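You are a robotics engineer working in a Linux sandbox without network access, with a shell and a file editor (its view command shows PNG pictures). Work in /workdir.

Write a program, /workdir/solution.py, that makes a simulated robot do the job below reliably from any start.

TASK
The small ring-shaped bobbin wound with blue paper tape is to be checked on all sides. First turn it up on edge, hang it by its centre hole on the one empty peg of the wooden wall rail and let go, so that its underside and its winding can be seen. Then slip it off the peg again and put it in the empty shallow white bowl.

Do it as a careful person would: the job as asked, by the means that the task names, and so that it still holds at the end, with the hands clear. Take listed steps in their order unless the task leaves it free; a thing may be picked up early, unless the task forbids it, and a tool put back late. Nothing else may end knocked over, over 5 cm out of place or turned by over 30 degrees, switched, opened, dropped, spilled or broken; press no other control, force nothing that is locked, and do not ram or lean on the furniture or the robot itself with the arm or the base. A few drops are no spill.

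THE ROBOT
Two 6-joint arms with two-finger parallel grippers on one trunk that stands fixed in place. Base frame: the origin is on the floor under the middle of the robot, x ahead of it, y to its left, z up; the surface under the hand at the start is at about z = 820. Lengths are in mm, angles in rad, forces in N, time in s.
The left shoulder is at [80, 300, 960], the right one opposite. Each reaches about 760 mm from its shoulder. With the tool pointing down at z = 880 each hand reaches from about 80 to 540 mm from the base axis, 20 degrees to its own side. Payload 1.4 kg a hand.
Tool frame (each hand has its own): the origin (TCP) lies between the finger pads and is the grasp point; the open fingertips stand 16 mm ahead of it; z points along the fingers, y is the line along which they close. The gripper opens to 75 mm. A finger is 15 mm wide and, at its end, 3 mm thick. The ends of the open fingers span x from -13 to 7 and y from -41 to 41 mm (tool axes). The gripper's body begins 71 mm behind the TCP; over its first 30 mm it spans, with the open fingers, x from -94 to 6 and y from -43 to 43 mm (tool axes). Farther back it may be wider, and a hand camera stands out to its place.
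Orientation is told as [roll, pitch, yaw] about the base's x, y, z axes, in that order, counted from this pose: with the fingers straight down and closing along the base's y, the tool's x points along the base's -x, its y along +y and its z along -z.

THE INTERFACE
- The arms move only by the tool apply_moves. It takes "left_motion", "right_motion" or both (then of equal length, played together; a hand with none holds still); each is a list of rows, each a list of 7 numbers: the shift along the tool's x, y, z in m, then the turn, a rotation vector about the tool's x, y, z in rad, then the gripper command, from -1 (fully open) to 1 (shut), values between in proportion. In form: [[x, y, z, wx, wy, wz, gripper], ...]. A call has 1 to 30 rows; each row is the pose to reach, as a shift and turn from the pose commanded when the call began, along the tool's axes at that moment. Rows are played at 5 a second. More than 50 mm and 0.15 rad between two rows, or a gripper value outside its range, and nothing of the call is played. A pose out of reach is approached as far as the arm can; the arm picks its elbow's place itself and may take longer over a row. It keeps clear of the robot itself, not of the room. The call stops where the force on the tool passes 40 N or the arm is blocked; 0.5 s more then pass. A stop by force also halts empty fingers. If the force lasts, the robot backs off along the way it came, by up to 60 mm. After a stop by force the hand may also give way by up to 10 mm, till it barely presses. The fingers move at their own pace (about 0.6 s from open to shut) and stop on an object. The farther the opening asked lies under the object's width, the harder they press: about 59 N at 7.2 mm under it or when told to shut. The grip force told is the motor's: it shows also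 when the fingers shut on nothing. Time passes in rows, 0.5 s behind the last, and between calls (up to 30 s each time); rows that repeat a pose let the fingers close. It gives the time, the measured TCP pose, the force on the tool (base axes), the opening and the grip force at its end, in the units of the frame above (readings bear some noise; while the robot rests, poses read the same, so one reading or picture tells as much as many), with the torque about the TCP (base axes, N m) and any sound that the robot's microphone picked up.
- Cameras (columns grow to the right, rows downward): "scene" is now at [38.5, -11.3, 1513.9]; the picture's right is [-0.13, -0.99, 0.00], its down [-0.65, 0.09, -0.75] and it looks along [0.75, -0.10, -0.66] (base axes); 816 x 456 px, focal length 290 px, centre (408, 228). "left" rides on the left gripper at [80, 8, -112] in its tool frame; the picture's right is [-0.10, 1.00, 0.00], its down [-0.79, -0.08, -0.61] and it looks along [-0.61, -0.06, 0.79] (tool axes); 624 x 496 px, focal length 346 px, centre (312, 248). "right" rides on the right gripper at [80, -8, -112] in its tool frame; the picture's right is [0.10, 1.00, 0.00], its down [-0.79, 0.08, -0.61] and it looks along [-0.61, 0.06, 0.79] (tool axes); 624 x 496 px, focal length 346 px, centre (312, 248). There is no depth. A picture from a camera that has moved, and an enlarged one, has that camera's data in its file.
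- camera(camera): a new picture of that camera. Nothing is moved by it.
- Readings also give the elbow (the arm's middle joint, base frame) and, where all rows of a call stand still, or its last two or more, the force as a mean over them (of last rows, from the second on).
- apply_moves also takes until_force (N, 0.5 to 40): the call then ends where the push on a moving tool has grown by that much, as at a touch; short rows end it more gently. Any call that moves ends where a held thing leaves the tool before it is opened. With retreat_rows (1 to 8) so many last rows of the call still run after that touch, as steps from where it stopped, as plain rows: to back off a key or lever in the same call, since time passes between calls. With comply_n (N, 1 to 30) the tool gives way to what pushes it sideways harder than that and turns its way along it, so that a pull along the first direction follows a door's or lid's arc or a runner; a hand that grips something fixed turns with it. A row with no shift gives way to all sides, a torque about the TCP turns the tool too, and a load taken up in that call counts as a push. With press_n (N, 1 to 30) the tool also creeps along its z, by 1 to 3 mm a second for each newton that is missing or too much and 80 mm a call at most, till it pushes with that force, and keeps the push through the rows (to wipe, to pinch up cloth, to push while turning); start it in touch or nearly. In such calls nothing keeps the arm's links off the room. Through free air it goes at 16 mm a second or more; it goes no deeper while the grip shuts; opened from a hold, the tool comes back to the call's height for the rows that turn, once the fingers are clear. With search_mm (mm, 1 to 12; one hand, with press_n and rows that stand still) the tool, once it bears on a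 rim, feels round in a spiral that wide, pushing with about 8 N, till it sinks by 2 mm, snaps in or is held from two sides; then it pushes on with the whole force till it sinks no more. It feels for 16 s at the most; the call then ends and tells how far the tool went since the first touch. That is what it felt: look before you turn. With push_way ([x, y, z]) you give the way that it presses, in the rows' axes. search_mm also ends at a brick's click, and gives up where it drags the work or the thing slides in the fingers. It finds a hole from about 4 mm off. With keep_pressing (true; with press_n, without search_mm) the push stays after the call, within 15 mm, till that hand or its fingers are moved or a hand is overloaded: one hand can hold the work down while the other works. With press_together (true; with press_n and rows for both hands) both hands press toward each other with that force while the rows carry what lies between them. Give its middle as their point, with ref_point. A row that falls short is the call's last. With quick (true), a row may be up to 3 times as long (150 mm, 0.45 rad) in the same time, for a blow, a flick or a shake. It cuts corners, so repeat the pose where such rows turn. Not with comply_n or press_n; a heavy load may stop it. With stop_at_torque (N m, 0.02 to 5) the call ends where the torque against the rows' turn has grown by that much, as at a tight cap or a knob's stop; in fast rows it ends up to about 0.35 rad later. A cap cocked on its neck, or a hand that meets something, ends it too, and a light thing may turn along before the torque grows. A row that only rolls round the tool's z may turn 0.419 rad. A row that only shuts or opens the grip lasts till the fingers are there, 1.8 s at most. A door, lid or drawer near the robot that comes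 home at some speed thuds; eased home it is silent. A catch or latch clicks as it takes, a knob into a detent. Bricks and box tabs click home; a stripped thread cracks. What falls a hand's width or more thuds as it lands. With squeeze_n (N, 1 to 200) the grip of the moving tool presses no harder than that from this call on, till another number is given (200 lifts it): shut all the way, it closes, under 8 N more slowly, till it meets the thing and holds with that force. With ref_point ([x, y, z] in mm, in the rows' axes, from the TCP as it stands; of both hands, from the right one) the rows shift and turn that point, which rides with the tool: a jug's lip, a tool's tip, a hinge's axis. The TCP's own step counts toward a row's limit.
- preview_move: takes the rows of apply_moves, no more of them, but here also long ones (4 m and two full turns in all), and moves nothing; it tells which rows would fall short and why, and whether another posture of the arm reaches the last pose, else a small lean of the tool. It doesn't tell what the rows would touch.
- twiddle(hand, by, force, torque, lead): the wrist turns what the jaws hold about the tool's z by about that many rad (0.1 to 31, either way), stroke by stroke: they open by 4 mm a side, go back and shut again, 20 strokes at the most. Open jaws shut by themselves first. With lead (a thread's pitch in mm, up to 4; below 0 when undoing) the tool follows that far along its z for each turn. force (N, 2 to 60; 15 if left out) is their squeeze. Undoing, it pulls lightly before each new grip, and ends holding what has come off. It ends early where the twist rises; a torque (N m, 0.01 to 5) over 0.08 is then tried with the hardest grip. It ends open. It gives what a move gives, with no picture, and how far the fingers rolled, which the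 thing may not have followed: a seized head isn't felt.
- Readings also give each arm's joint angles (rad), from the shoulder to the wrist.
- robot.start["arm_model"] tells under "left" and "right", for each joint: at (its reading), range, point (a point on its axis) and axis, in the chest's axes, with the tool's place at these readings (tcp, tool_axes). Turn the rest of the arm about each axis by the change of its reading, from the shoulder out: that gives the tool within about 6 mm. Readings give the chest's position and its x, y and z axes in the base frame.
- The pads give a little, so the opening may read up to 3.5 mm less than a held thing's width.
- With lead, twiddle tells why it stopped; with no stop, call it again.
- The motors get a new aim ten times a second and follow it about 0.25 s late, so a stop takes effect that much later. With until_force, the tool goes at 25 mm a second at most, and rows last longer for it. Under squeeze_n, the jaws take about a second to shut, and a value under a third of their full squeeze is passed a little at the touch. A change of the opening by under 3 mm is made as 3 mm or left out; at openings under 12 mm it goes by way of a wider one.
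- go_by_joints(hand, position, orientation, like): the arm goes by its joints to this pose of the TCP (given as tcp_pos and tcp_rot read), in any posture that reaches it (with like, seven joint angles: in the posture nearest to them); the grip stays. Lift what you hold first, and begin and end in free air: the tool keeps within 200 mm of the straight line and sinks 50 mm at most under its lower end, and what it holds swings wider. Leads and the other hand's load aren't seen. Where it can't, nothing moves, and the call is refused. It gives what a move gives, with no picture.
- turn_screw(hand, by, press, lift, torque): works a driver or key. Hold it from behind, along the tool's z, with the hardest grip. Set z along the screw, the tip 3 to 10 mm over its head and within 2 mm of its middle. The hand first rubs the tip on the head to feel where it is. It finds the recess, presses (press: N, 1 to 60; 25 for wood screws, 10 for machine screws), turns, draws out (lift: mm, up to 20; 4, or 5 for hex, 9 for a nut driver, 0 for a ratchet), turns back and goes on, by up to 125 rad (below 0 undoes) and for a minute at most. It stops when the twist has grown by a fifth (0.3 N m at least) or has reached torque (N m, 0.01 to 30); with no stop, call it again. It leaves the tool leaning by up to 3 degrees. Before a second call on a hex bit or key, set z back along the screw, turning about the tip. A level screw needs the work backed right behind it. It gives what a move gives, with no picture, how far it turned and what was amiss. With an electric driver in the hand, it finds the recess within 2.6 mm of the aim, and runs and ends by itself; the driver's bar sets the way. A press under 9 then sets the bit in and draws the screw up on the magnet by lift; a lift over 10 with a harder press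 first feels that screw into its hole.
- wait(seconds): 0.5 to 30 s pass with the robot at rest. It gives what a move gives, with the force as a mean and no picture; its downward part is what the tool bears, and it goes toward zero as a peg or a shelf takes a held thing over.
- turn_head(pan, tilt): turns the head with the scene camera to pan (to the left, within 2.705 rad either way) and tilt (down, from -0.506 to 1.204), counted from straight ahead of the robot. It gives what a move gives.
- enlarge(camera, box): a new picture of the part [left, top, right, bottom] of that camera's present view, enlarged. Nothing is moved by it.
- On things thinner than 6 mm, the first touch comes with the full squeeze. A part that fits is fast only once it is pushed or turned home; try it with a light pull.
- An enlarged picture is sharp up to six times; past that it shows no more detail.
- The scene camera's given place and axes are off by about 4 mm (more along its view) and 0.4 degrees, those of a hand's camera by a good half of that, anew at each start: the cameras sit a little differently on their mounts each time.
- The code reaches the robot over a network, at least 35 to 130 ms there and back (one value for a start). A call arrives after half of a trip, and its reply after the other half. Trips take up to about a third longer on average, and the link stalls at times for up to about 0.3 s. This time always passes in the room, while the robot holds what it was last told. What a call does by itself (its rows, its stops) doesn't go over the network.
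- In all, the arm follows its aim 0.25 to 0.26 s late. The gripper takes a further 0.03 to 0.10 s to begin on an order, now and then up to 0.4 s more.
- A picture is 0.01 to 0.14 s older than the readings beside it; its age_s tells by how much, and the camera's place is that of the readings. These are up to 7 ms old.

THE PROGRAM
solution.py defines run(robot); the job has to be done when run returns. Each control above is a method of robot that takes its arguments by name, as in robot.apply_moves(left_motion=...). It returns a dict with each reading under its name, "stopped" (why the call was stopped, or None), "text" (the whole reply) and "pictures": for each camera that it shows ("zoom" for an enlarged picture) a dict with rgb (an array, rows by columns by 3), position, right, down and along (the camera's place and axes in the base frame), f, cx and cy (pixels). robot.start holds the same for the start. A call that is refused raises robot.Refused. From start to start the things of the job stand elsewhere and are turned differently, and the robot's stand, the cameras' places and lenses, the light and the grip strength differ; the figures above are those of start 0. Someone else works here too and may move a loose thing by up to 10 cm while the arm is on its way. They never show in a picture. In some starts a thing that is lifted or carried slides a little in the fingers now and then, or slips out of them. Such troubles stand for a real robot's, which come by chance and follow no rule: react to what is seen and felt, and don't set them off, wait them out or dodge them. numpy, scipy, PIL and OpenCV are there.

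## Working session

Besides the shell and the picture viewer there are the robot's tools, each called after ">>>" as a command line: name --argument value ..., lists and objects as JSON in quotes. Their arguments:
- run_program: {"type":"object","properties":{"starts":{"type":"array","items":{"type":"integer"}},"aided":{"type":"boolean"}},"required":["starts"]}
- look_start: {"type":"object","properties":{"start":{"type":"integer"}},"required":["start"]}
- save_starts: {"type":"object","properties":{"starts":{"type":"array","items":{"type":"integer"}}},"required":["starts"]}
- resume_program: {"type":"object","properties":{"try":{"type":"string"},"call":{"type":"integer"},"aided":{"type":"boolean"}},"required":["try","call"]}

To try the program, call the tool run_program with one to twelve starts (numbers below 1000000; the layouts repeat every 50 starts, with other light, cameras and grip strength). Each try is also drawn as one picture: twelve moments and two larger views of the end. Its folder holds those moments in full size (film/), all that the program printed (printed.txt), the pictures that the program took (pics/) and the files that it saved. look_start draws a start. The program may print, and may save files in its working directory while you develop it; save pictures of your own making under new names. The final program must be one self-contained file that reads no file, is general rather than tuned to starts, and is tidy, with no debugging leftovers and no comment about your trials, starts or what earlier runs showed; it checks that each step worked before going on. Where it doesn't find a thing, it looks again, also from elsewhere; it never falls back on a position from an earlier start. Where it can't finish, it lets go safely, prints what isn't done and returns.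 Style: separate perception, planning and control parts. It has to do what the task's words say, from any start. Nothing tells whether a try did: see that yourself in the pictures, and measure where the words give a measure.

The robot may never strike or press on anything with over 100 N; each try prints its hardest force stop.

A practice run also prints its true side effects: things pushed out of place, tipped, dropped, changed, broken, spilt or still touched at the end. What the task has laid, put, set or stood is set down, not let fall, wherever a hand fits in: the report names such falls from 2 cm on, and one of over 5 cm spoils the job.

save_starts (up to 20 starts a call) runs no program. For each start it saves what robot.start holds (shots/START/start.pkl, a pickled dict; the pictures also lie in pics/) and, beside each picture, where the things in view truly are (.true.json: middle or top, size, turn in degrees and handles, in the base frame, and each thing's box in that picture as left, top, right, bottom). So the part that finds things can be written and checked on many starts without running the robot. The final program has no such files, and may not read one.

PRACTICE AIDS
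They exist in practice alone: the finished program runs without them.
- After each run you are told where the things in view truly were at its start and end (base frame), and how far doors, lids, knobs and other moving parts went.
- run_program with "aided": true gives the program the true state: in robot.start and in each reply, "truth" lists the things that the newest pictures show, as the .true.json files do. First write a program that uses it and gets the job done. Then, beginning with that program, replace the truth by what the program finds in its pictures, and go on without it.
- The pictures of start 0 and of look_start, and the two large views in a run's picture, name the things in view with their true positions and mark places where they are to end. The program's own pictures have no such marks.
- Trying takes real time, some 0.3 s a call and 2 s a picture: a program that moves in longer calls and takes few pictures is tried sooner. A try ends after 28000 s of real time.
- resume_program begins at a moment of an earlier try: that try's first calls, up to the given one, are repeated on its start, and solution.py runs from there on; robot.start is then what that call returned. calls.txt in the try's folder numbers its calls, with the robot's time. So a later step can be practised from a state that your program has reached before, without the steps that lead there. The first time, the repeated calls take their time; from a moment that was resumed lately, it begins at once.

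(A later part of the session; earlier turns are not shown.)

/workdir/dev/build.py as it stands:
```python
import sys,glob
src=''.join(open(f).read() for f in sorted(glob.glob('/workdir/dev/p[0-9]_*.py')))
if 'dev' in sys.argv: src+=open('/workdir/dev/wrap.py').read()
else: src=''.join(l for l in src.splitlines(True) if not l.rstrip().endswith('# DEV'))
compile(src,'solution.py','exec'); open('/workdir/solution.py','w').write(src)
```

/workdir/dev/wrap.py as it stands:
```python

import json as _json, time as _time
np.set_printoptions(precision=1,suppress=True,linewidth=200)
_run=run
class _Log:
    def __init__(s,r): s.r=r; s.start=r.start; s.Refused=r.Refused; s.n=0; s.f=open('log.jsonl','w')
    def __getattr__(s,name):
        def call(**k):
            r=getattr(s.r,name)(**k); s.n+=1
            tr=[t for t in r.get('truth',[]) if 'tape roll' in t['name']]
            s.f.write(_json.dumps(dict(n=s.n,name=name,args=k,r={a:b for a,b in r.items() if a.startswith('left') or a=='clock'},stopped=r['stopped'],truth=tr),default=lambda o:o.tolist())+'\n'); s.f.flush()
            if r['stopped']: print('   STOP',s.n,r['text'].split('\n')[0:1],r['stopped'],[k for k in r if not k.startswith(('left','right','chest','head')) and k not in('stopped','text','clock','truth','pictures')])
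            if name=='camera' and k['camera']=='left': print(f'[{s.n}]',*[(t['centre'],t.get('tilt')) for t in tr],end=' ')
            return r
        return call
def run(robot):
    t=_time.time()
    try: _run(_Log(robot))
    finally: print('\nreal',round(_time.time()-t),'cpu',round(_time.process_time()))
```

>>> run_program --starts '[3]' --aided true

```text
start 3: the program crashed; ended at 70 s after 55 calls; force stops 0; side effects: washi blue is still touched; picture: runs/006_start3/film.png
truly, at the start (base frame, mm): paper tape roll middle [469.0, 87.0, 827.0], turned 112.0 degrees; fourth tape peg top [750.0, 345.0, 1119.0], turned -90.0 degrees; bead dish top [422.0, -24.0, 827.0], turned -171.0 degrees; stirring stick middle [498.0, -245.0, 821.0], turned -6.0 degrees; yellow card leaf middle [365.0, 353.0, 764.0], turned to 158.0 degrees (shut 180.0, open 0.0); folded card middle [365.0, 350.0, 750.0], turned -95.0 degrees; cotton rag middle [493.0, -427.0, 821.0], its own corners [[386.0, -330.0, 821.0], [394.0, -528.0, 821.0], [593.0, -520.0, 821.0], [585.0, -323.0, 821.0]], 100% lying open; paint cup middle [518.0, -170.0, 851.0], turned -90.0 degrees; green card leaf middle [360.0, 478.0, 764.0], turned to 158.0 degrees (shut 180.0, open 0.0); folded card middle [360.0, 475.0, 750.0], turned -87.0 degrees; card tag middle [210.0, 350.0, 750.0], turned -81.0 degrees; top right craft chest drawer middle [492.0, -359.0, 661.0], slid to 0.0 (shut 0.0, open 343.0); card tag middle [220.0, 435.0, 750.0], turned -94.0 degrees; seal embosser ram middle [646.0, 325.0, 771.0], slid to 0.0 (shut 0.0, open 6.0); water jug middle [673.0, -289.0, 883.0], turned 70.0 degrees; bead dish middle [422.0, -24.0, 842.0], turned -171.0 degrees
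truly, at the end (base frame, mm): paper tape roll middle [736.0, 346.0, 1104.0], turned 93.0 degrees; fourth tape peg top [750.0, 345.0, 1119.0], turned -90.0 degrees; bead dish top [422.0, -24.0, 827.0], turned -171.0 degrees; paper tape roll middle [753.0, 455.0, 1104.0], turned -90.0 degrees; stirring stick middle [498.0, -245.0, 821.0], turned -6.0 degrees; cotton rag middle [493.0, -427.0, 821.0], its own corners [[386.0, -330.0, 821.0], [394.0, -528.0, 821.0], [593.0, -520.0, 821.0], [585.0, -323.0, 821.0]], 100% lying open; paint cup middle [518.0, -170.0, 851.0], turned -90.0 degrees; paper tape roll middle [753.0, 565.0, 1104.0], turned -90.0 degrees; top right craft chest drawer middle [492.0, -359.0, 661.0], slid to 0.0 (shut 0.0, open 343.0); water jug middle [673.0, -289.0, 883.0], turned 70.0 degrees; bead dish middle [422.0, -24.0, 842.0], turned -171.0 degrees; seal embosser lever middle [691.0, 323.0, 819.0], turned to -0.0 degrees (shut 0.0, open 24.0); corner rounder lever middle [700.0, 436.0, 819.0], turned to -0.0 degrees (shut 0.0, open 24.0); paper tape roll middle [753.0, 675.0, 1104.0], turned -90.0 degrees; water mister middle [730.0, -370.0, 878.0], turned -90.0 degrees; mister pump head middle [730.0, -370.0, 884.0], turned -90.0 degrees
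truly, parts that move: yellow card leaf turns from 180 (shut) to 0 (open) degrees: 158 at the start, 158 to 158 on the way, 158 at the end; green card leaf turns from 180 (shut) to 0 (open) degrees: 158 at the start, 158 to 158 on the way, 158 at the end; top right craft chest drawer slides from 0 (shut) to 343 (open) mm: 0 at the start, 0 to 0 on the way, 0 at the end; seal embosser ram slides from 0 (shut) to 6 (open) mm: 0 at the start, 0 to 0 on the way, 0 at the end; seal embosser lever turns from 0 (shut) to 24 (open) degrees: -0 at the start, -0 to -0 on the way, -0 at the end; top left craft chest drawer slides from 0 (shut) to 343 (open) mm: 0 at the start, 0 to 0 on the way, 0 at the end; mister button slides from 0 (shut) to 7 (open) mm: -0 at the start, -0 to -0 on the way, -0 at the end; corner rounder lever turns from 0 (shut) to 24 (open) degrees: -0 at the start, -0 to -0 on the way, -0 at the end
, 1113.0], 88) ([753.0, 455.0, 1104.0], 90) ([753.0, 565.0, 1104.0], 90) ([753.0, 675.0, 1104.0], 90) held [-1.6 -0.2 14.1] 21.91907224503546 0.9465358935631523 42.5
rail [-0.5 -0.6  0.5] [-0.   0.2  0.2] 0.8766377729270668 148
at peg [-70.7  -1.2   1. ]
[39] ([738.0, 344.0, 1111.0], 89) ([753.0, 455.0, 1104.0], 90) ([753.0, 565.0, 1104.0], 90) ([753.0, 675.0, 1104.0], 90) held [-1.9 -0.3 14.6] 21.95499229972183 0.8815274440606028 42.5
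rail [-1.2  2.9 -0.2] [0.2 0.8 0.2] 0.833328870956574 138
at peg [-43.6  -1.9  -0.6]
[43] ([737.0, 345.0, 1104.0], 88) ([753.0, 455.0, 1104.0], 90) ([753.0, 565.0, 1104.0], 90) ([753.0, 675.0, 1104.0], 90) held [-2.3 -0.3 15. ] 21.756753142960893 0.8820901204715456 42.2
rail [ 0.3  0.5 -0.3] [ 0.1 -0.  -0.1] 0.8145076363102906 147
at peg [-44.7  -0.1  -7.4]
[47] ([736.0, 346.0, 1103.0], 88) ([753.0, 455.0, 1104.0], 90) ([753.0, 565.0, 1104.0], 90) ([753.0, 675.0, 1104.0], 90) held [-2.3 -0.3 14.9] 21.67875784697185 0.8824532096226537 42.2
rail [ 0.  -0.2  0.1] [-0.1  0.3  0. ] 0.8138773560564085 147
at peg [-45.4  -0.   -7.7]
[51] ([736.0, 346.0, 1104.0], 88) ([753.0, 455.0, 1104.0], 90) ([753.0, 565.0, 1104.0], 90) ([753.0, 675.0, 1104.0], 90) held [-2.4 -0.3 14.9] 21.6745835078522 0.8831179104021192 42.2
rail [ 0.1 -0.  -0.2] [ 0.   0.  -0.1] 0.8151749840925595 148
at peg [-45.2   0.1  -7.6]
[55] ([736.0, 346.0, 1104.0], 88) ([753.0, 455.0, 1104.0], 90) ([753.0, 565.0, 1104.0], 90) ([753.0, 675.0, 1104.0], 90) held [-2.4 -0.3 14.8] 21.71396266791421 0.8869248301924451 42.2
rail [-0.1 -0.4 -0.4] [0.1 0.1 0. ] 0.8049395427387318 147
at peg [-45.5  -0.1  -7.6]

real 91 cpu 13
Traceback (most recent call last):
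  File "solution.py", line 1251, in run
    try: _run(_Log(robot))
         ~~~~^^^^^^^^^^^^^
  File "solution.py", line 1233, in run
    Job(robot).do()
    ~~~~~~~~~~~~~^^
  File "solution.py", line 1226, in do
    self.hang()
    ~~~~~~~~~^^
  File "solution.py", line 1148, in hang
    self.bring_to(np.array([HANG_DEPTH, 0, -HANG_DROP + 0.5]), axes, 3.0)
    ~~~~~~~~~~~~~^^^^^^^^^^^^^^^^^^^^^^^^^^^^^^^^^^^^^^^^^^^^^^^^^^^^^^^^
  File "solution.py", line 1137, in bring_to
    raise Setback("the bobbin did not get to its place at the peg")
<run_path>.Setback: the bobbin did not get to its place at the peg
```

```bash
cd /workdir/dev; ls -la; wc -l p*.py wrap.py build.py; cat p1_geometry.py p2_fitting.py
```

```text
total 144
drwxr-xr-x 2 agent agent  4096 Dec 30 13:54 .
drwxr-xr-x 8 agent agent  4096 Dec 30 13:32 ..
-rw-r--r-- 1 agent agent  1815 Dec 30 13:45 ba0.py
-rw-r--r-- 1 agent agent  2262 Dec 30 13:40 base.py
-rw-r--r-- 1 agent agent   328 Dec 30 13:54 build.py
-rw-r--r-- 1 agent agent  1350 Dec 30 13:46 col.py
-rw-r--r-- 1 agent agent   722 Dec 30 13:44 fric.py
-rw-r--r-- 1 agent agent  1430 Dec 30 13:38 kin.py
-rw-r--r-- 1 agent agent  1910 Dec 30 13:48 lib.py
-rw-r--r-- 1 agent agent   601 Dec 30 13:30 list.py
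-rw-r--r-- 1 agent agent   829 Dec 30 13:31 mont.py
-rw-r--r-- 1 agent agent  3146 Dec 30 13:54 p1_geometry.py
-rw-r--r-- 1 agent agent 12831 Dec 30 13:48 p2_fitting.py
-rw-r--r-- 1 agent agent  3937 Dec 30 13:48 p3_shapes.py
-rw-r--r-- 1 agent agent  7498 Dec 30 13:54 p4_finding.py
-rw-r--r-- 1 agent agent  8304 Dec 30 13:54 p5_planning.py
-rw-r--r-- 1 agent agent  7049 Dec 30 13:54 p6_control.py
-rw-r--r-- 1 agent agent 13645 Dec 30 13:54 p7_job.py
-rw-r--r-- 1 agent agent   759 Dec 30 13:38 reach.py
-rw-r--r-- 1 agent agent  2991 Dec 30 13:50 t_dims.py
-rw-r--r-- 1 agent agent   821 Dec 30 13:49 t_find.py
-rw-r--r-- 1 agent agent  1310 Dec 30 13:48 t_finger.py
-rw-r--r-- 1 agent agent   617 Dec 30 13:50 t_peg.py
-rw-r--r-- 1 agent agent   647 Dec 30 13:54 t_plan.py
-rw-r--r-- 1 agent agent  1173 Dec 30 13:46 tips.py
-rw-r--r-- 1 agent agent  1127 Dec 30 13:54 wrap.py
  103 p1_geometry.py
  269 p2_fitting.py
   82 p3_shapes.py
  149 p4_finding.py
  176 p5_planning.py
  161 p6_control.py
  293 p7_job.py
   19 wrap.py
    5 build.py
 1257 total
"""Hang the blue tape bobbin on the rail's empty peg, let go, then put it in the white bowl.

The left hand does the work. The head camera finds the things; the hand camera then measures
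each of them against the fingers, because the arm's readings are some millimetres and degrees
off. Lengths are in mm and angles in rad, in the robot's base frame unless said otherwise.
"""
from dataclasses import dataclass
from functools import cached_property

import cv2
import numpy as np
from scipy.ndimage import map_coordinates
from scipy.spatial.transform import Rotation

# ======================================================================================
# Geometry
# ======================================================================================

X, Y, Z = np.eye(3)
DEG = np.pi / 180
TOOL_DOWN = np.diag([-1.0, 1.0, -1.0])

TOP_HEIGHT = 820.0

BOBBIN_RADIUS = 23.0
BOBBIN_HALF_WIDTH = 7.5
CORE_RADIUS = 17.6
HOLE_RADIUS = 16.0

BOARD_HALF_LENGTH = 220.0
BOARD_HALF_HEIGHT = 24.8
BOARD_THICKNESS = 12.5
PEG_PLACES = (-165.0, -55.0, 55.0, 165.0)
PEG_RADIUS = 3.9
PEG_BEND = np.array([-70.0, 0.0, 0.0])
PEG_TIP = np.array([-82.0, 0.0, 8.0])

BOWL_RADIUS = 59.5
BOWL_RIM_WIDTH = 3.0
BOWL_HEIGHT = 42.0
BOWL_DEPTH = 35.0

FULL_OPENING = 75.0
# A finger's outline as the hand camera sees it, in tool axes; y counts outward from its pad.
FINGER_EDGE = np.array([[-24.2, 0.0, -8.0], [-5.4, 0.0, 15.3], [6.0, 0.0, 15.3],
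                        [6.0, 2.7, 15.3], [6.0, 7.0, -8.0]])
FINGER_BASE = np.array([[7.0, 0.0, -56.0], [7.0, 25.0, -56.0], [-94.0, 0.0, -56.0],
                        [-94.0, 25.0, -56.0]])


def unit(vector):
    return vector / np.maximum(np.linalg.norm(vector, axis=-1, keepdims=True), 1e-9)


def turn(vector):
    """Rotation matrix of a rotation vector."""
    return Rotation.from_rotvec(vector).as_matrix()


def turn_vector(matrix):
    return Rotation.from_matrix(matrix).as_rotvec()


def turn_between(a, b):
    """The smallest rotation that takes direction a to direction b."""
    axis = np.cross(a, b)
    return turn(unit(axis) * np.arctan2(np.linalg.norm(axis), a @ b))


@dataclass(frozen=True)
class Pose:
    """A place p and an orientation R, whose columns are the body's axes."""
    p: np.ndarray
    R: np.ndarray

    def __matmul__(self, other):
        return Pose(self.apply(other.p), self.R @ other.R)

    def apply(self, points):
        return np.asarray(points) @ self.R.T + self.p

    def inverse(self):
        return Pose(-self.R.T @ self.p, self.R.T)

    def shifted(self, shift):
        return Pose(self.p + shift, self.R)

    def turned(self, rotation, pivot):
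        return Pose(pivot + rotation @ (self.p - pivot), rotation @ self.R)

    def towards(self, other, share):
        rotation = turn(share * turn_vector(other.R @ self.R.T))
        return Pose(self.p + share * (other.p - self.p), rotation @ self.R)

    def gap(self, other):
        """Distance and angle to another pose."""
        return np.linalg.norm(other.p - self.p), np.linalg.norm(turn_vector(other.R @ self.R.T))


def upright(place, yaw=0.0):
    return Pose(np.array(place, float), turn(yaw * Z))


# ======================================================================================
# Perception: pictures, and fitting a known outline to the edges in them
# ======================================================================================

BLUE, WOOD, DARK, ANY = range(4)  # what sets the inside of an outline off from its outside


class View:
    """A picture with its camera."""

    def __init__(self, picture):
        self.rgb = np.asarray(picture["rgb"], np.float32)[..., :3]
        axes = np.array([picture["right"], picture["down"], picture["along"]], float).T
        self.camera = Pose(np.array(picture["position"], float), turn(turn_vector(axes)))
        self.f = float(picture["f"])
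        self.centre = np.array([picture["cx"], picture["cy"]], float) - 0.5
        self.size = np.array(self.rgb.shape[1::-1])

    def project(self, points):
        local = (np.asarray(points) - self.camera.p) @ self.camera.R
        return self.centre + self.f * local[..., :2] / np.maximum(local[..., 2:], 1.0)

    def ray(self, pixels):
        plane = (np.asarray(pixels, float) - self.centre) / self.f
        return unit(np.concatenate([plane, np.ones_like(plane[..., :1])], -1) @ self.camera.R.T)

    def at_height(self, pixels, height):
        ray = self.ray(pixels)
        return self.camera.p + ray * (height - self.camera.p[2]) / np.minimum(ray[..., 2:], -1e-3)

    def shows(self, pixels, margin=2):
        return np.all((pixels >= margin) & (pixels <= self.size - 1 - margin), axis=-1)

    def lookup(self, image, pixels):
        """Values of an image of this view's size at the nearest pixels."""
        index = np.clip(np.rint(pixels).astype(int), 0, self.size - 1)
        return image[index[..., 1], index[..., 0]]

    def hull(self, points, grow=0):
        """Mask of the convex hull of some points in space."""
        mask = np.zeros(self.rgb.shape[:2], np.uint8)
        corners = cv2.convexHull(np.clip(self.project(points), -4000, 4000).astype(np.float32))
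        cv2.fillConvexPoly(mask, np.rint(corners * 8).astype(np.int32), 1, shift=3)
        if grow:
            mask = cv2.dilate(mask, np.ones((2 * grow + 1,) * 2, np.uint8))
        return mask.astype(bool)

    @cached_property
    def smooth(self):
        return cv2.GaussianBlur(self.rgb, (0, 0), 0.8) + 8.0

    @cached_property
    def balanced(self):
        """The picture with the colour cast of its bright, pale parts taken out."""
        pixels = self.smooth[::4, ::4].reshape(-1, 3)
        spread = np.ptp(np.log(pixels), axis=1)
        level = pixels.mean(axis=1)
        pale = (spread <= max(0.3, np.percentile(spread, 20))) & (level >= np.percentile(level, 30))
        sample = pixels[pale] if pale.sum() > 50 else pixels
        return self.smooth / np.median(sample / sample[:, 1:2], axis=0)

    @cached_property
    def coolness(self):
        """Log ratio of blue to red: zero on white and grey, below it on wood."""
        return np.log(self.balanced[..., 2] / self.balanced[..., 0])

    @cached_property
    def greenness(self):
        red, green, blue = np.moveaxis(np.log(self.balanced), -1, 0)
        return green - (red + blue) / 2

    @cached_property
    def cues(self):
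        """For each cue, images whose slope across an edge is about 1 where the edge is plain."""
        level = self.balanced.mean(axis=2)
        nearby = cv2.GaussianBlur(level, (0, 0), 12)
        excess = self.balanced[..., 2] - self.balanced[..., 0]
        return {BLUE: [np.maximum(excess, 0) / nearby / 0.03],
                WOOD: [np.minimum(self.coolness, 0) / -0.05],
                DARK: [-level / nearby / 0.05],
                ANY: [np.log(level) / 0.022, self.coolness / 0.022]}

    def edge_strength(self, cue, pixels, normals, steps):
        """How plain an edge of this cue is at each step (a pixel apart) along each normal."""
        steps = np.r_[steps[0] - 1, steps, steps[-1] + 1]
        along = normals[:, ::-1] * [1, -1]
        grid = (pixels[:, None, None] + steps[None, :, None, None] * normals[:, None, None]
                + np.array([-1.5, 0, 1.5])[None, None, :, None] * along[:, None, None])
        slopes = []
        for image in self.cues[cue]:
            profile = map_coordinates(image, [grid[..., 1], grid[..., 0]], order=1, mode="nearest")
            profile = profile.mean(axis=2)
            slopes.append((profile[:, :-2] - profile[:, 2:]) / 2)
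        return np.linalg.norm(slopes, axis=0) if cue == ANY else np.maximum(slopes[0], 0)

    def edge_maps(self, cue, slack, bins):
        """For each direction of the normal, how plain an edge lies within slack of each pixel."""
        slopes = [np.gradient(image) for image in self.cues[cue]]
        maps = []
        for angle in np.arange(bins) * 2 * np.pi / bins:
            across = np.array([-np.cos(angle) * du - np.sin(angle) * dv for dv, du in slopes])
            along = np.array([np.sin(angle) * du - np.cos(angle) * dv for dv, du in slopes])
            strength = np.linalg.norm(across, axis=0) if cue == ANY else across[0]
            strength = np.clip(strength - 1.5 * np.linalg.norm(along, axis=0), 0, 1)
            strength = cv2.dilate(strength.astype(np.float32), np.ones((2 * slack - 1,) * 2))
            maps.append(cv2.GaussianBlur(strength, (0, 0), 0.6 * slack))
        return np.array(maps)


@dataclass(frozen=True)
class Outline:
    """Points on a thing's visible edges, each with its tangent, an outward direction and a cue."""
    points: np.ndarray
    tangents: np.ndarray
    outward: np.ndarray
    cue: np.ndarray

    @staticmethod
    def join(parts):
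        return Outline(*(np.concatenate([getattr(part, name) for part in parts])
                         for name in ("points", "tangents", "outward", "cue")))

    def only(self, keep):
        return Outline(self.points[keep], self.tangents[keep], self.outward[keep], self.cue[keep])


def straight_edge(start, end, outward, cue, count):
    start, end = np.asarray(start, float), np.asarray(end, float)
    share = (np.arange(count)[:, None] + 0.5) / count
    return Outline(start + share * (end - start), np.tile(unit(end - start), (count, 1)),
                   np.tile(outward, (count, 1)), np.full(count, cue))


def round_edge(radius, height, cue, count, facing=1.0):
    angle = np.arange(count) * 2 * np.pi / count
    radial = np.c_[np.cos(angle), np.sin(angle), np.zeros(count)]
    return Outline(radius * radial + height * Z, np.cross(Z, radial), facing * radial,
                   np.full(count, cue))


def rod_edges(start, end, radius, eye, cue, count):
    """The two lines along which the eye's rays graze a cylinder."""
    axis = unit(end - start)
    offset = eye - start - ((eye - start) @ axis) * axis
    lean = min(radius / max(np.linalg.norm(offset), 1e-6), 1.0)
    normals = [lean * unit(offset) + side * np.sqrt(1 - lean ** 2) * np.cross(axis, unit(offset))
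               for side in (-1, 1)]
    return [straight_edge(start + radius * n, end + radius * n, n, cue, count) for n in normals]


def trace(view, shape, pose, hidden=None, clip=True):
    """The shape's outline in a view: points in space, their pixels, outward normals and cues."""
    outline = shape(pose.inverse().apply(view.camera.p))
    points = pose.apply(outline.points)
    pixels = view.project(points)
    tangents = view.project(points + 0.1 * outline.tangents @ pose.R.T) - pixels
    outward = view.project(points + 0.1 * outline.outward @ pose.R.T) - pixels
    normals = unit(tangents[:, ::-1] * [1, -1])
    normals *= np.where(np.sum(normals * outward, axis=1, keepdims=True) < 0, -1, 1)
    keep = view.shows(pixels) if clip else np.ones(len(pixels), bool)
    if hidden is not None:
        keep &= ~view.lookup(hidden, pixels)
    return points[keep], pixels[keep], normals[keep], outline.cue[keep]


def nearest_edges(view, pixels, normals, cues, reach):
    """Offset along its normal to the best edge within reach of each pixel, and its strength."""
    steps = np.arange(-reach - 1, reach + 2.0)
    offsets, strengths = np.zeros(len(pixels)), np.zeros(len(pixels))
    for cue in np.unique(cues):
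        mine = cues == cue
        strength = view.edge_strength(cue, pixels[mine], normals[mine], steps)
        before, here, after = strength[:, :-2], strength[:, 1:-1], strength[:, 2:]
        merit = np.sqrt(here) * np.exp(-0.5 * (steps[1:-1] / (reach + 1)) ** 2)
        merit *= (here >= before) & (here >= after)
        best = np.arange(len(merit)), merit.argmax(axis=1)
        bend = np.maximum(2 * here[best] - before[best] - after[best], 1e-6)
        peak = np.clip(0.5 * (after[best] - before[best]) / bend, -0.5, 0.5)
        offsets[mine] = steps[1:-1][best[1]] + peak
        strengths[mine] = np.minimum(here[best], 1.0) * (merit[best] > 0)
    return offsets, strengths


@dataclass(frozen=True)
class Belief:
    """An expected pose, and how far it may be off: shifts along, and turns about, the base's axes
    through a pivot. A step is six such numbers."""
    pose: Pose
    shift: object
    tilt: object
    pivot: np.ndarray = None

    @property
    def spread(self):
        return np.r_[np.broadcast_to(self.shift, 3), np.broadcast_to(self.tilt, 3)].astype(float)

    @property
    def centre(self):
        return self.pose.p if self.pivot is None else self.pivot

    def after(self, step):
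        return self.pose.turned(turn(step[3:]), self.centre).shifted(step[:3])


@dataclass(frozen=True)
class Fit:
    """A fitted pose, the share of its outline that lies on edges, and how many points were seen."""
    pose: Pose
    support: float
    count: int


def refine(view, shape, belief, step=None, hidden=None, reaches=(7, 5, 3, 2, 2)):
    """Draw the shape's outline onto the nearest edges, by robust least squares."""
    step = np.zeros(6) if step is None else np.array(step, float)
    stiffness = np.diag(belief.spread ** -2.0)
    for reach in reaches:
        points, pixels, normals, cues = trace(view, shape, belief.after(step), hidden)
        if len(points) < 12:
            return Fit(belief.after(step), 0.0, len(points))
        offsets, strengths = nearest_edges(view, pixels, normals, cues, reach)
        pull = np.stack([np.sum((view.project(points + 0.01 * axis) - pixels) * normals, 1) / 0.01
                         for axis in (X, Y, Z)], axis=1)
        jacobian = np.c_[pull, np.cross(points - belief.centre - step[:3], pull)]
        change = np.zeros(6)
        for scale in (reach, 0.5 * reach, 0.35 * reach):
            weights = strengths / (1 + ((offsets - jacobian @ change) / scale) ** 2) ** 2
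            weighted = jacobian.T * weights * min(1.0, 120 / len(points))
            change = np.linalg.solve(weighted @ jacobian + stiffness,
                                     weighted @ offsets - stiffness @ step)
        step += change
    pose = belief.after(step)
    _, pixels, normals, cues = trace(view, shape, pose, hidden)
    if len(pixels) < 12:
        return Fit(pose, 0.0, len(pixels))
    offsets, strengths = nearest_edges(view, pixels, normals, cues, 2)
    return Fit(pose, float(np.mean(strengths * np.exp(-0.5 * (offsets / 1.5) ** 2))), len(pixels))


def search(view, shape, belief, hidden=None, steps=None, slack=4, finalists=8, bins=16):
    """Try many steps from the belief on the view's edges, and refine the most promising ones."""
    random = np.random.default_rng(0)
    if steps is None:
        steps = 1.2 * belief.spread * random.standard_normal((5000, 6))
    points, _, normals, cues = trace(view, shape, belief.pose, clip=False)
    kinds, layer = np.unique(cues, return_inverse=True)
    maps = np.concatenate([view.edge_maps(cue, slack, bins) for cue in kinds])
    direction = np.rint(np.arctan2(normals[:, 1], normals[:, 0]) * bins / (2 * np.pi)).astype(int)
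    layer = layer * bins + direction % bins

    def merit(trials):
        moved = (points - belief.centre) @ turn(trials[:, 3:]).transpose(0, 2, 1)
        pixels = view.project(moved + belief.centre + trials[:, None, :3])
        seen = view.shows(pixels)
        if hidden is not None:
            seen &= ~view.lookup(hidden, pixels)
        index = np.clip(np.rint(pixels).astype(int), 0, view.size - 1)
        return np.sum((maps[layer, index[..., 1], index[..., 0]] - 0.2) * seen, axis=1)

    for keep, jitter in ((120, 0.15), (60, 0.06), (finalists, 0.0)):
        merits = np.concatenate([merit(part) for part in np.array_split(steps, 10)])
        steps = steps[np.argsort(-merits)[:keep]]
        if jitter:
            noise = jitter * belief.spread * random.standard_normal((25, keep, 6))
            steps = np.vstack([steps, (steps + noise).reshape(-1, 6)])
    fits = [refine(view, shape, belief, step, hidden) for step in steps]
    return max(fits, key=lambda fit: (fit.support - 0.2) * fit.count)
```

```bash
cd /workdir/dev; cat p3_shapes.py p4_finding.py
```

```text
# ======================================================================================
# Perception: the shapes of the things, each as seen from an eye in its own frame
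# ======================================================================================

def bobbin_shape(eye):
    """Outline of the blue winding. The origin is the bobbin's middle and z its axis."""
    parts = []
    for side in (-1, 1):
        rim = round_edge(BOBBIN_RADIUS, side * BOBBIN_HALF_WIDTH, BLUE, 64)
        face_seen = side * eye[2] > BOBBIN_HALF_WIDTH
        wall_seen = rim.outward @ eye > BOBBIN_RADIUS
        outward = rim.outward if face_seen else np.tile(side * Z, (len(wall_seen), 1))
        parts.append(Outline(rim.points, rim.tangents, outward, rim.cue).only(wall_seen != face_seen))
        if side * eye[2] > 0.3 * np.linalg.norm(eye):
            parts.append(round_edge(CORE_RADIUS, side * BOBBIN_HALF_WIDTH, BLUE, 40, facing=-1.0))
    if np.linalg.norm(eye[:2]) > 0.3 * np.linalg.norm(eye):
        half = BOBBIN_HALF_WIDTH * Z
        parts += rod_edges(-half, half, BOBBIN_RADIUS, eye, BLUE, 6)
    return Outline.join(parts)


def bobbin_solid(pose):
    rims = [round_edge(BOBBIN_RADIUS, side * BOBBIN_HALF_WIDTH, BLUE, 32).points for side in (-1, 1)]
    return pose.apply(np.vstack(rims))


def rail_shape(eye):
    """Outline of the board and its pegs. The origin is the middle of the board's front, x points
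    into the wall and z up."""
    parts = []
    for side in (-1, 1):
        for across, half, along, reach, count in ((Z, BOARD_HALF_HEIGHT, Y, BOARD_HALF_LENGTH, 70),
                                                  (Y, BOARD_HALF_LENGTH, Z, BOARD_HALF_HEIGHT, 14)):
            flank_seen = side * eye @ across > half
            middle = side * half * across + (BOARD_THICKNESS if flank_seen else 1.0) * X
            parts.append(straight_edge(middle - (reach - 3) * along, middle + (reach - 3) * along,
                                       X if flank_seen else side * across, WOOD, count))
    onward = unit(PEG_TIP - PEG_BEND)
    for place in PEG_PLACES:
        base = place * Y
        parts += rod_edges(base, base + PEG_BEND, PEG_RADIUS, eye, ANY, 14)
        parts += rod_edges(base + PEG_BEND, base + PEG_TIP, PEG_RADIUS, eye, ANY, 7)
        cap = round_edge(PEG_RADIUS, 0.0, ANY, 16)
        frame = Pose(base + PEG_TIP, turn_between(Z, onward))
        local_eye = frame.inverse().apply(eye)
        cap = cap.only((cap.outward @ local_eye < 0) | (local_eye[2] > 0))
        parts.append(Outline(frame.apply(cap.points), cap.tangents @ frame.R.T,
                             cap.outward @ frame.R.T, cap.cue))
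    return Outline.join(parts)


def bowl_shape(eye):
    """Outline of the bowl's rim. The origin is the middle of the rim and z points up."""
    return Outline.join([round_edge(BOWL_RADIUS, 0.0, ANY, 110),
                         round_edge(BOWL_RADIUS - BOWL_RIM_WIDTH, 0.5, ANY, 50)])


def finger_points(points, side, opening):
    return (points + opening / 2 * Y) * [1, side, 1]


def fingers_shape(opening):
    """Outline of both fingertips at this opening, in the tool's frame."""
    parts = []
    for side in (-1, 1):
        corners = finger_points(FINGER_EDGE, side, opening)
        for start, end, outward, count in zip(corners, corners[1:], (-side * Y, -side * Y, Z, side * Y),
                                              (14, 8, 4, 16)):
            parts.append(straight_edge(start, end, outward, DARK, count))
    return lambda eye: Outline.join(parts)


def hand_mask(view, tool, opening):
    """The part of the hand camera's view that the gripper fills."""
    solid = np.vstack([FINGER_EDGE, FINGER_BASE])
    body = [[x, y, z] for x in (-94, 7) for y in (-70, 70) for z in (-56, -100)]
    mask = view.hull(tool.apply(body), 3)
    for side in (-1, 1):
        mask |= view.hull(tool.apply(finger_points(solid, side, opening)), 2)
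    return mask


# ======================================================================================
# Perception: finding the things in a picture
# ======================================================================================

def blobs(mask, least):
    """Pixel lists of the mask's connected parts."""
    count, labels, stats, _ = cv2.connectedComponentsWithStats(mask.astype(np.uint8))
    return [np.argwhere(labels == label)[:, ::-1].astype(np.float32)
            for label in range(1, count) if stats[label, cv2.CC_STAT_AREA] >= least]


def blue_spots(view, height=TOP_HEIGHT + BOBBIN_HALF_WIDTH):
    """Places, at this height, of blue patches of about the bobbin's size, ring-like ones first."""
    spots = []
    for threshold in (0.3, 0.22, 0.4, 0.15):
        mask = (view.coolness > threshold) & (np.abs(view.greenness) < 0.15)
        for pixels in blobs(mask, 20):
            middle, radius = cv2.minEnclosingCircle(pixels)
            place = view.at_height(middle, height)
            size = radius * (view.camera.inverse().apply(place)[2] / view.f) / BOBBIN_RADIUS
            if not 0.55 < size < 1.6 or np.linalg.norm(place[:2]) > 1100:
                continue
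            ring = upright(place)
            merit = refine(view, bobbin_shape, Belief(ring, (8, 8, 1), 0.01), reaches=(3, 2)).support
            spots.append((merit - abs(np.log(size / 1.1)), place))
    distinct = []
    for _, place in sorted(spots, key=lambda spot: -spot[0]):
        if all(np.linalg.norm(place - other) > 30 for other in distinct):
            distinct.append(place)
    return distinct


def is_bobbin(view, fit, hidden=None):
    """Whether a fitted outline lies on edges, with blue inside it and none in its hole."""
    if fit.support < 0.55 or fit.count < 30:
        return False
    seen = np.ones(view.rgb.shape[:2], bool) if hidden is None else ~hidden
    eye = unit(fit.pose.inverse().apply(view.camera.p))
    mouth = round_edge(CORE_RADIUS, np.sign(eye[2]) * BOBBIN_HALF_WIDTH, BLUE, 32).points
    hole = view.hull(fit.pose.apply(mouth)) & seen
    winding = view.hull(bobbin_solid(fit.pose)) & seen & ~hole
    if winding.sum() < 50:
        return False
    blue = np.median(view.coolness[winding])
    hollow = abs(eye[2]) < 0.3 or hole.sum() < 20 or np.median(view.coolness[hole]) < blue - 0.2
    return bool(blue > 0.18 and hollow)


def fit_loose_bobbin(view, place):
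    """The bobbin near a place, whether it lies flat or stands on edge, or None."""
    lying = search(view, bobbin_shape, Belief(upright(place), 12, (0.04, 0.04, 0.001)), finalists=3)
    guesses = [lying.pose.R]
    if lying.support < 0.8:
        guesses += [turn(yaw * Z) @ turn(tilt * X) for tilt in (0.6, np.pi / 2, np.pi - 0.6)
                    for yaw in np.arange(4) * np.pi / 4]
    fits = []
    for guess in guesses:
        near = lying.pose.p if guess is guesses[0] else place
        rough = search(view, bobbin_shape, Belief(Pose(near, guess), 10, 0.2), finalists=2) \
            if guess is not guesses[0] else lying
        fits.append(refine(view, bobbin_shape, Belief(rough.pose, 60, 0.2), reaches=(6, 5, 4, 3, 2, 2)))
    fits = [fit for fit in fits if is_bobbin(view, fit)]
    return max(fits, key=lambda fit: fit.support).pose if fits else None


def rail_guesses(view):
    """Rough poses of the rail, from long wooden patches that lie wholly in the picture."""
    guesses = []
    for pixels in blobs((view.coolness < -0.3) & (view.greenness > 0.02), 300):
        box = cv2.boxPoints(cv2.minAreaRect(pixels))
        if np.linalg.norm(box[0] - box[1]) > np.linalg.norm(box[1] - box[2]):
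            box = np.roll(box, 1, axis=0)
        ends = np.array(sorted([box[:2].mean(axis=0), box[2:].mean(axis=0)], key=lambda end: end[0]))
        slim = np.linalg.norm(ends[1] - ends[0]) > 3.5 * np.linalg.norm(box[0] - box[1])
        if not slim or not view.shows(pixels).all():
            continue
        lengthwise = unit(ends[1] - ends[0])
        reach = (pixels - ends[0]) @ lengthwise / np.linalg.norm(ends[1] - ends[0])
        for end, near in zip(ends, (reach < 0.05, reach > 0.95)):
            off = pixels[near].mean(axis=0) - end
            end += off - (off @ lengthwise) * lengthwise
        rays = view.ray(ends)
        if rays[:, 2].max() > -0.05:
            continue
        left, right = rays / -rays[:, 2:]
        drop = (2 * BOARD_HALF_LENGTH + 10) / np.linalg.norm(left - right)
        along = left - right
        guesses.append(upright(view.camera.p + drop * (left + right) / 2,
                               np.arctan2(-along[0], along[1])))
    return [guess for guess in guesses if guess.p[2] > TOP_HEIGHT]


def fit_rail_on_wall(view, guess, slack=2):
    """The level rail near a guess, or None."""
    fit = search(view, rail_shape, Belief(guess, 12, (0.004, 0.004, 0.05)), slack=slack, finalists=3)
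    fit = refine(view, rail_shape, Belief(fit.pose, 30, (0.004, 0.004, 0.05)), reaches=(3, 2, 2))
    return fit.pose if fit.support > 0.45 else None


def empty_peg(view, rail):
    """Where along the rail the one peg is that has no coloured roll under it, or None."""
    board = [[x, y * BOARD_HALF_LENGTH, z * BOARD_HALF_HEIGHT]
             for x in (0, BOARD_THICKNESS) for y in (-1, 1) for z in (-1, 1)]
    wall = ~view.hull(rail.apply(board), 3)
    shares = []
    for place in PEG_PLACES:
        room = [[x, place + y, z] for x in (-55, -15) for y in (-18, 18) for z in (-34, 5)]
        region = view.hull(rail.apply(room)) & wall
        if region.sum() < 20:
            return None
        colour = np.hypot(view.coolness[region], 2 * view.greenness[region])
        shares.append(np.mean(colour > 0.2))
    first, second = np.argsort(shares)[:2]
    return PEG_PLACES[first] if shares[first] < 0.5 * shares[second] else None


def bowl_spots(view, count=4):
    """Places where a pale round rim of the bowl's size shows, the plainest first."""
    scale, half, bins = 2.0, 300, 16
    row, column = np.mgrid[-half:half, -half:half] * scale
    ground = np.dstack([500 - row, -column, np.full(row.shape, TOP_HEIGHT + BOWL_HEIGHT)])
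    pixels = view.project(ground).astype(np.float32)
    above = View(dict(rgb=cv2.remap(view.rgb, pixels, None, cv2.INTER_CUBIC, borderMode=cv2.BORDER_REPLICATE)
                      .clip(0, 255), position=1000 * Z, right=-Y, down=-X, along=-Z, f=1, cx=0, cy=0))
    maps = above.edge_maps(ANY, 1, bins)
    votes = np.zeros(row.shape)
    for angle in np.arange(64) * 2 * np.pi / 64:
        shift = np.rint(np.array([np.sin(angle), np.cos(angle)]) * (BOWL_RADIUS - 1) / scale)
        votes += np.roll(maps[int(round(angle * bins / (2 * np.pi))) % bins], -shift.astype(int), (0, 1))
    level = above.balanced.mean(axis=2)
    pale = (np.abs(above.coolness) < 0.25) & (np.abs(above.greenness) < 0.08)
    pale &= (level > 0.3 * np.percentile(level, 90)) & view.shows(pixels)
    votes *= cv2.blur(pale.astype(np.float32), (41, 41)) > 0.75
    spots = []
    for _ in range(count):
        index = np.unravel_index(votes.argmax(), votes.shape)
        if votes[index] <= 0:
            break
        spots.append(ground[index])
        votes[np.linalg.norm(ground - ground[index], axis=2) < 40] = 0
    return spots


def fit_bowl_on_top(view, place):
    """The level rim of the bowl near a place, or None."""
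    fit = search(view, bowl_shape, Belief(upright(place), (6, 6, 3), 0.004), slack=2, finalists=3)
    return fit.pose if fit.support > 0.55 and fit.count > 120 else None
```

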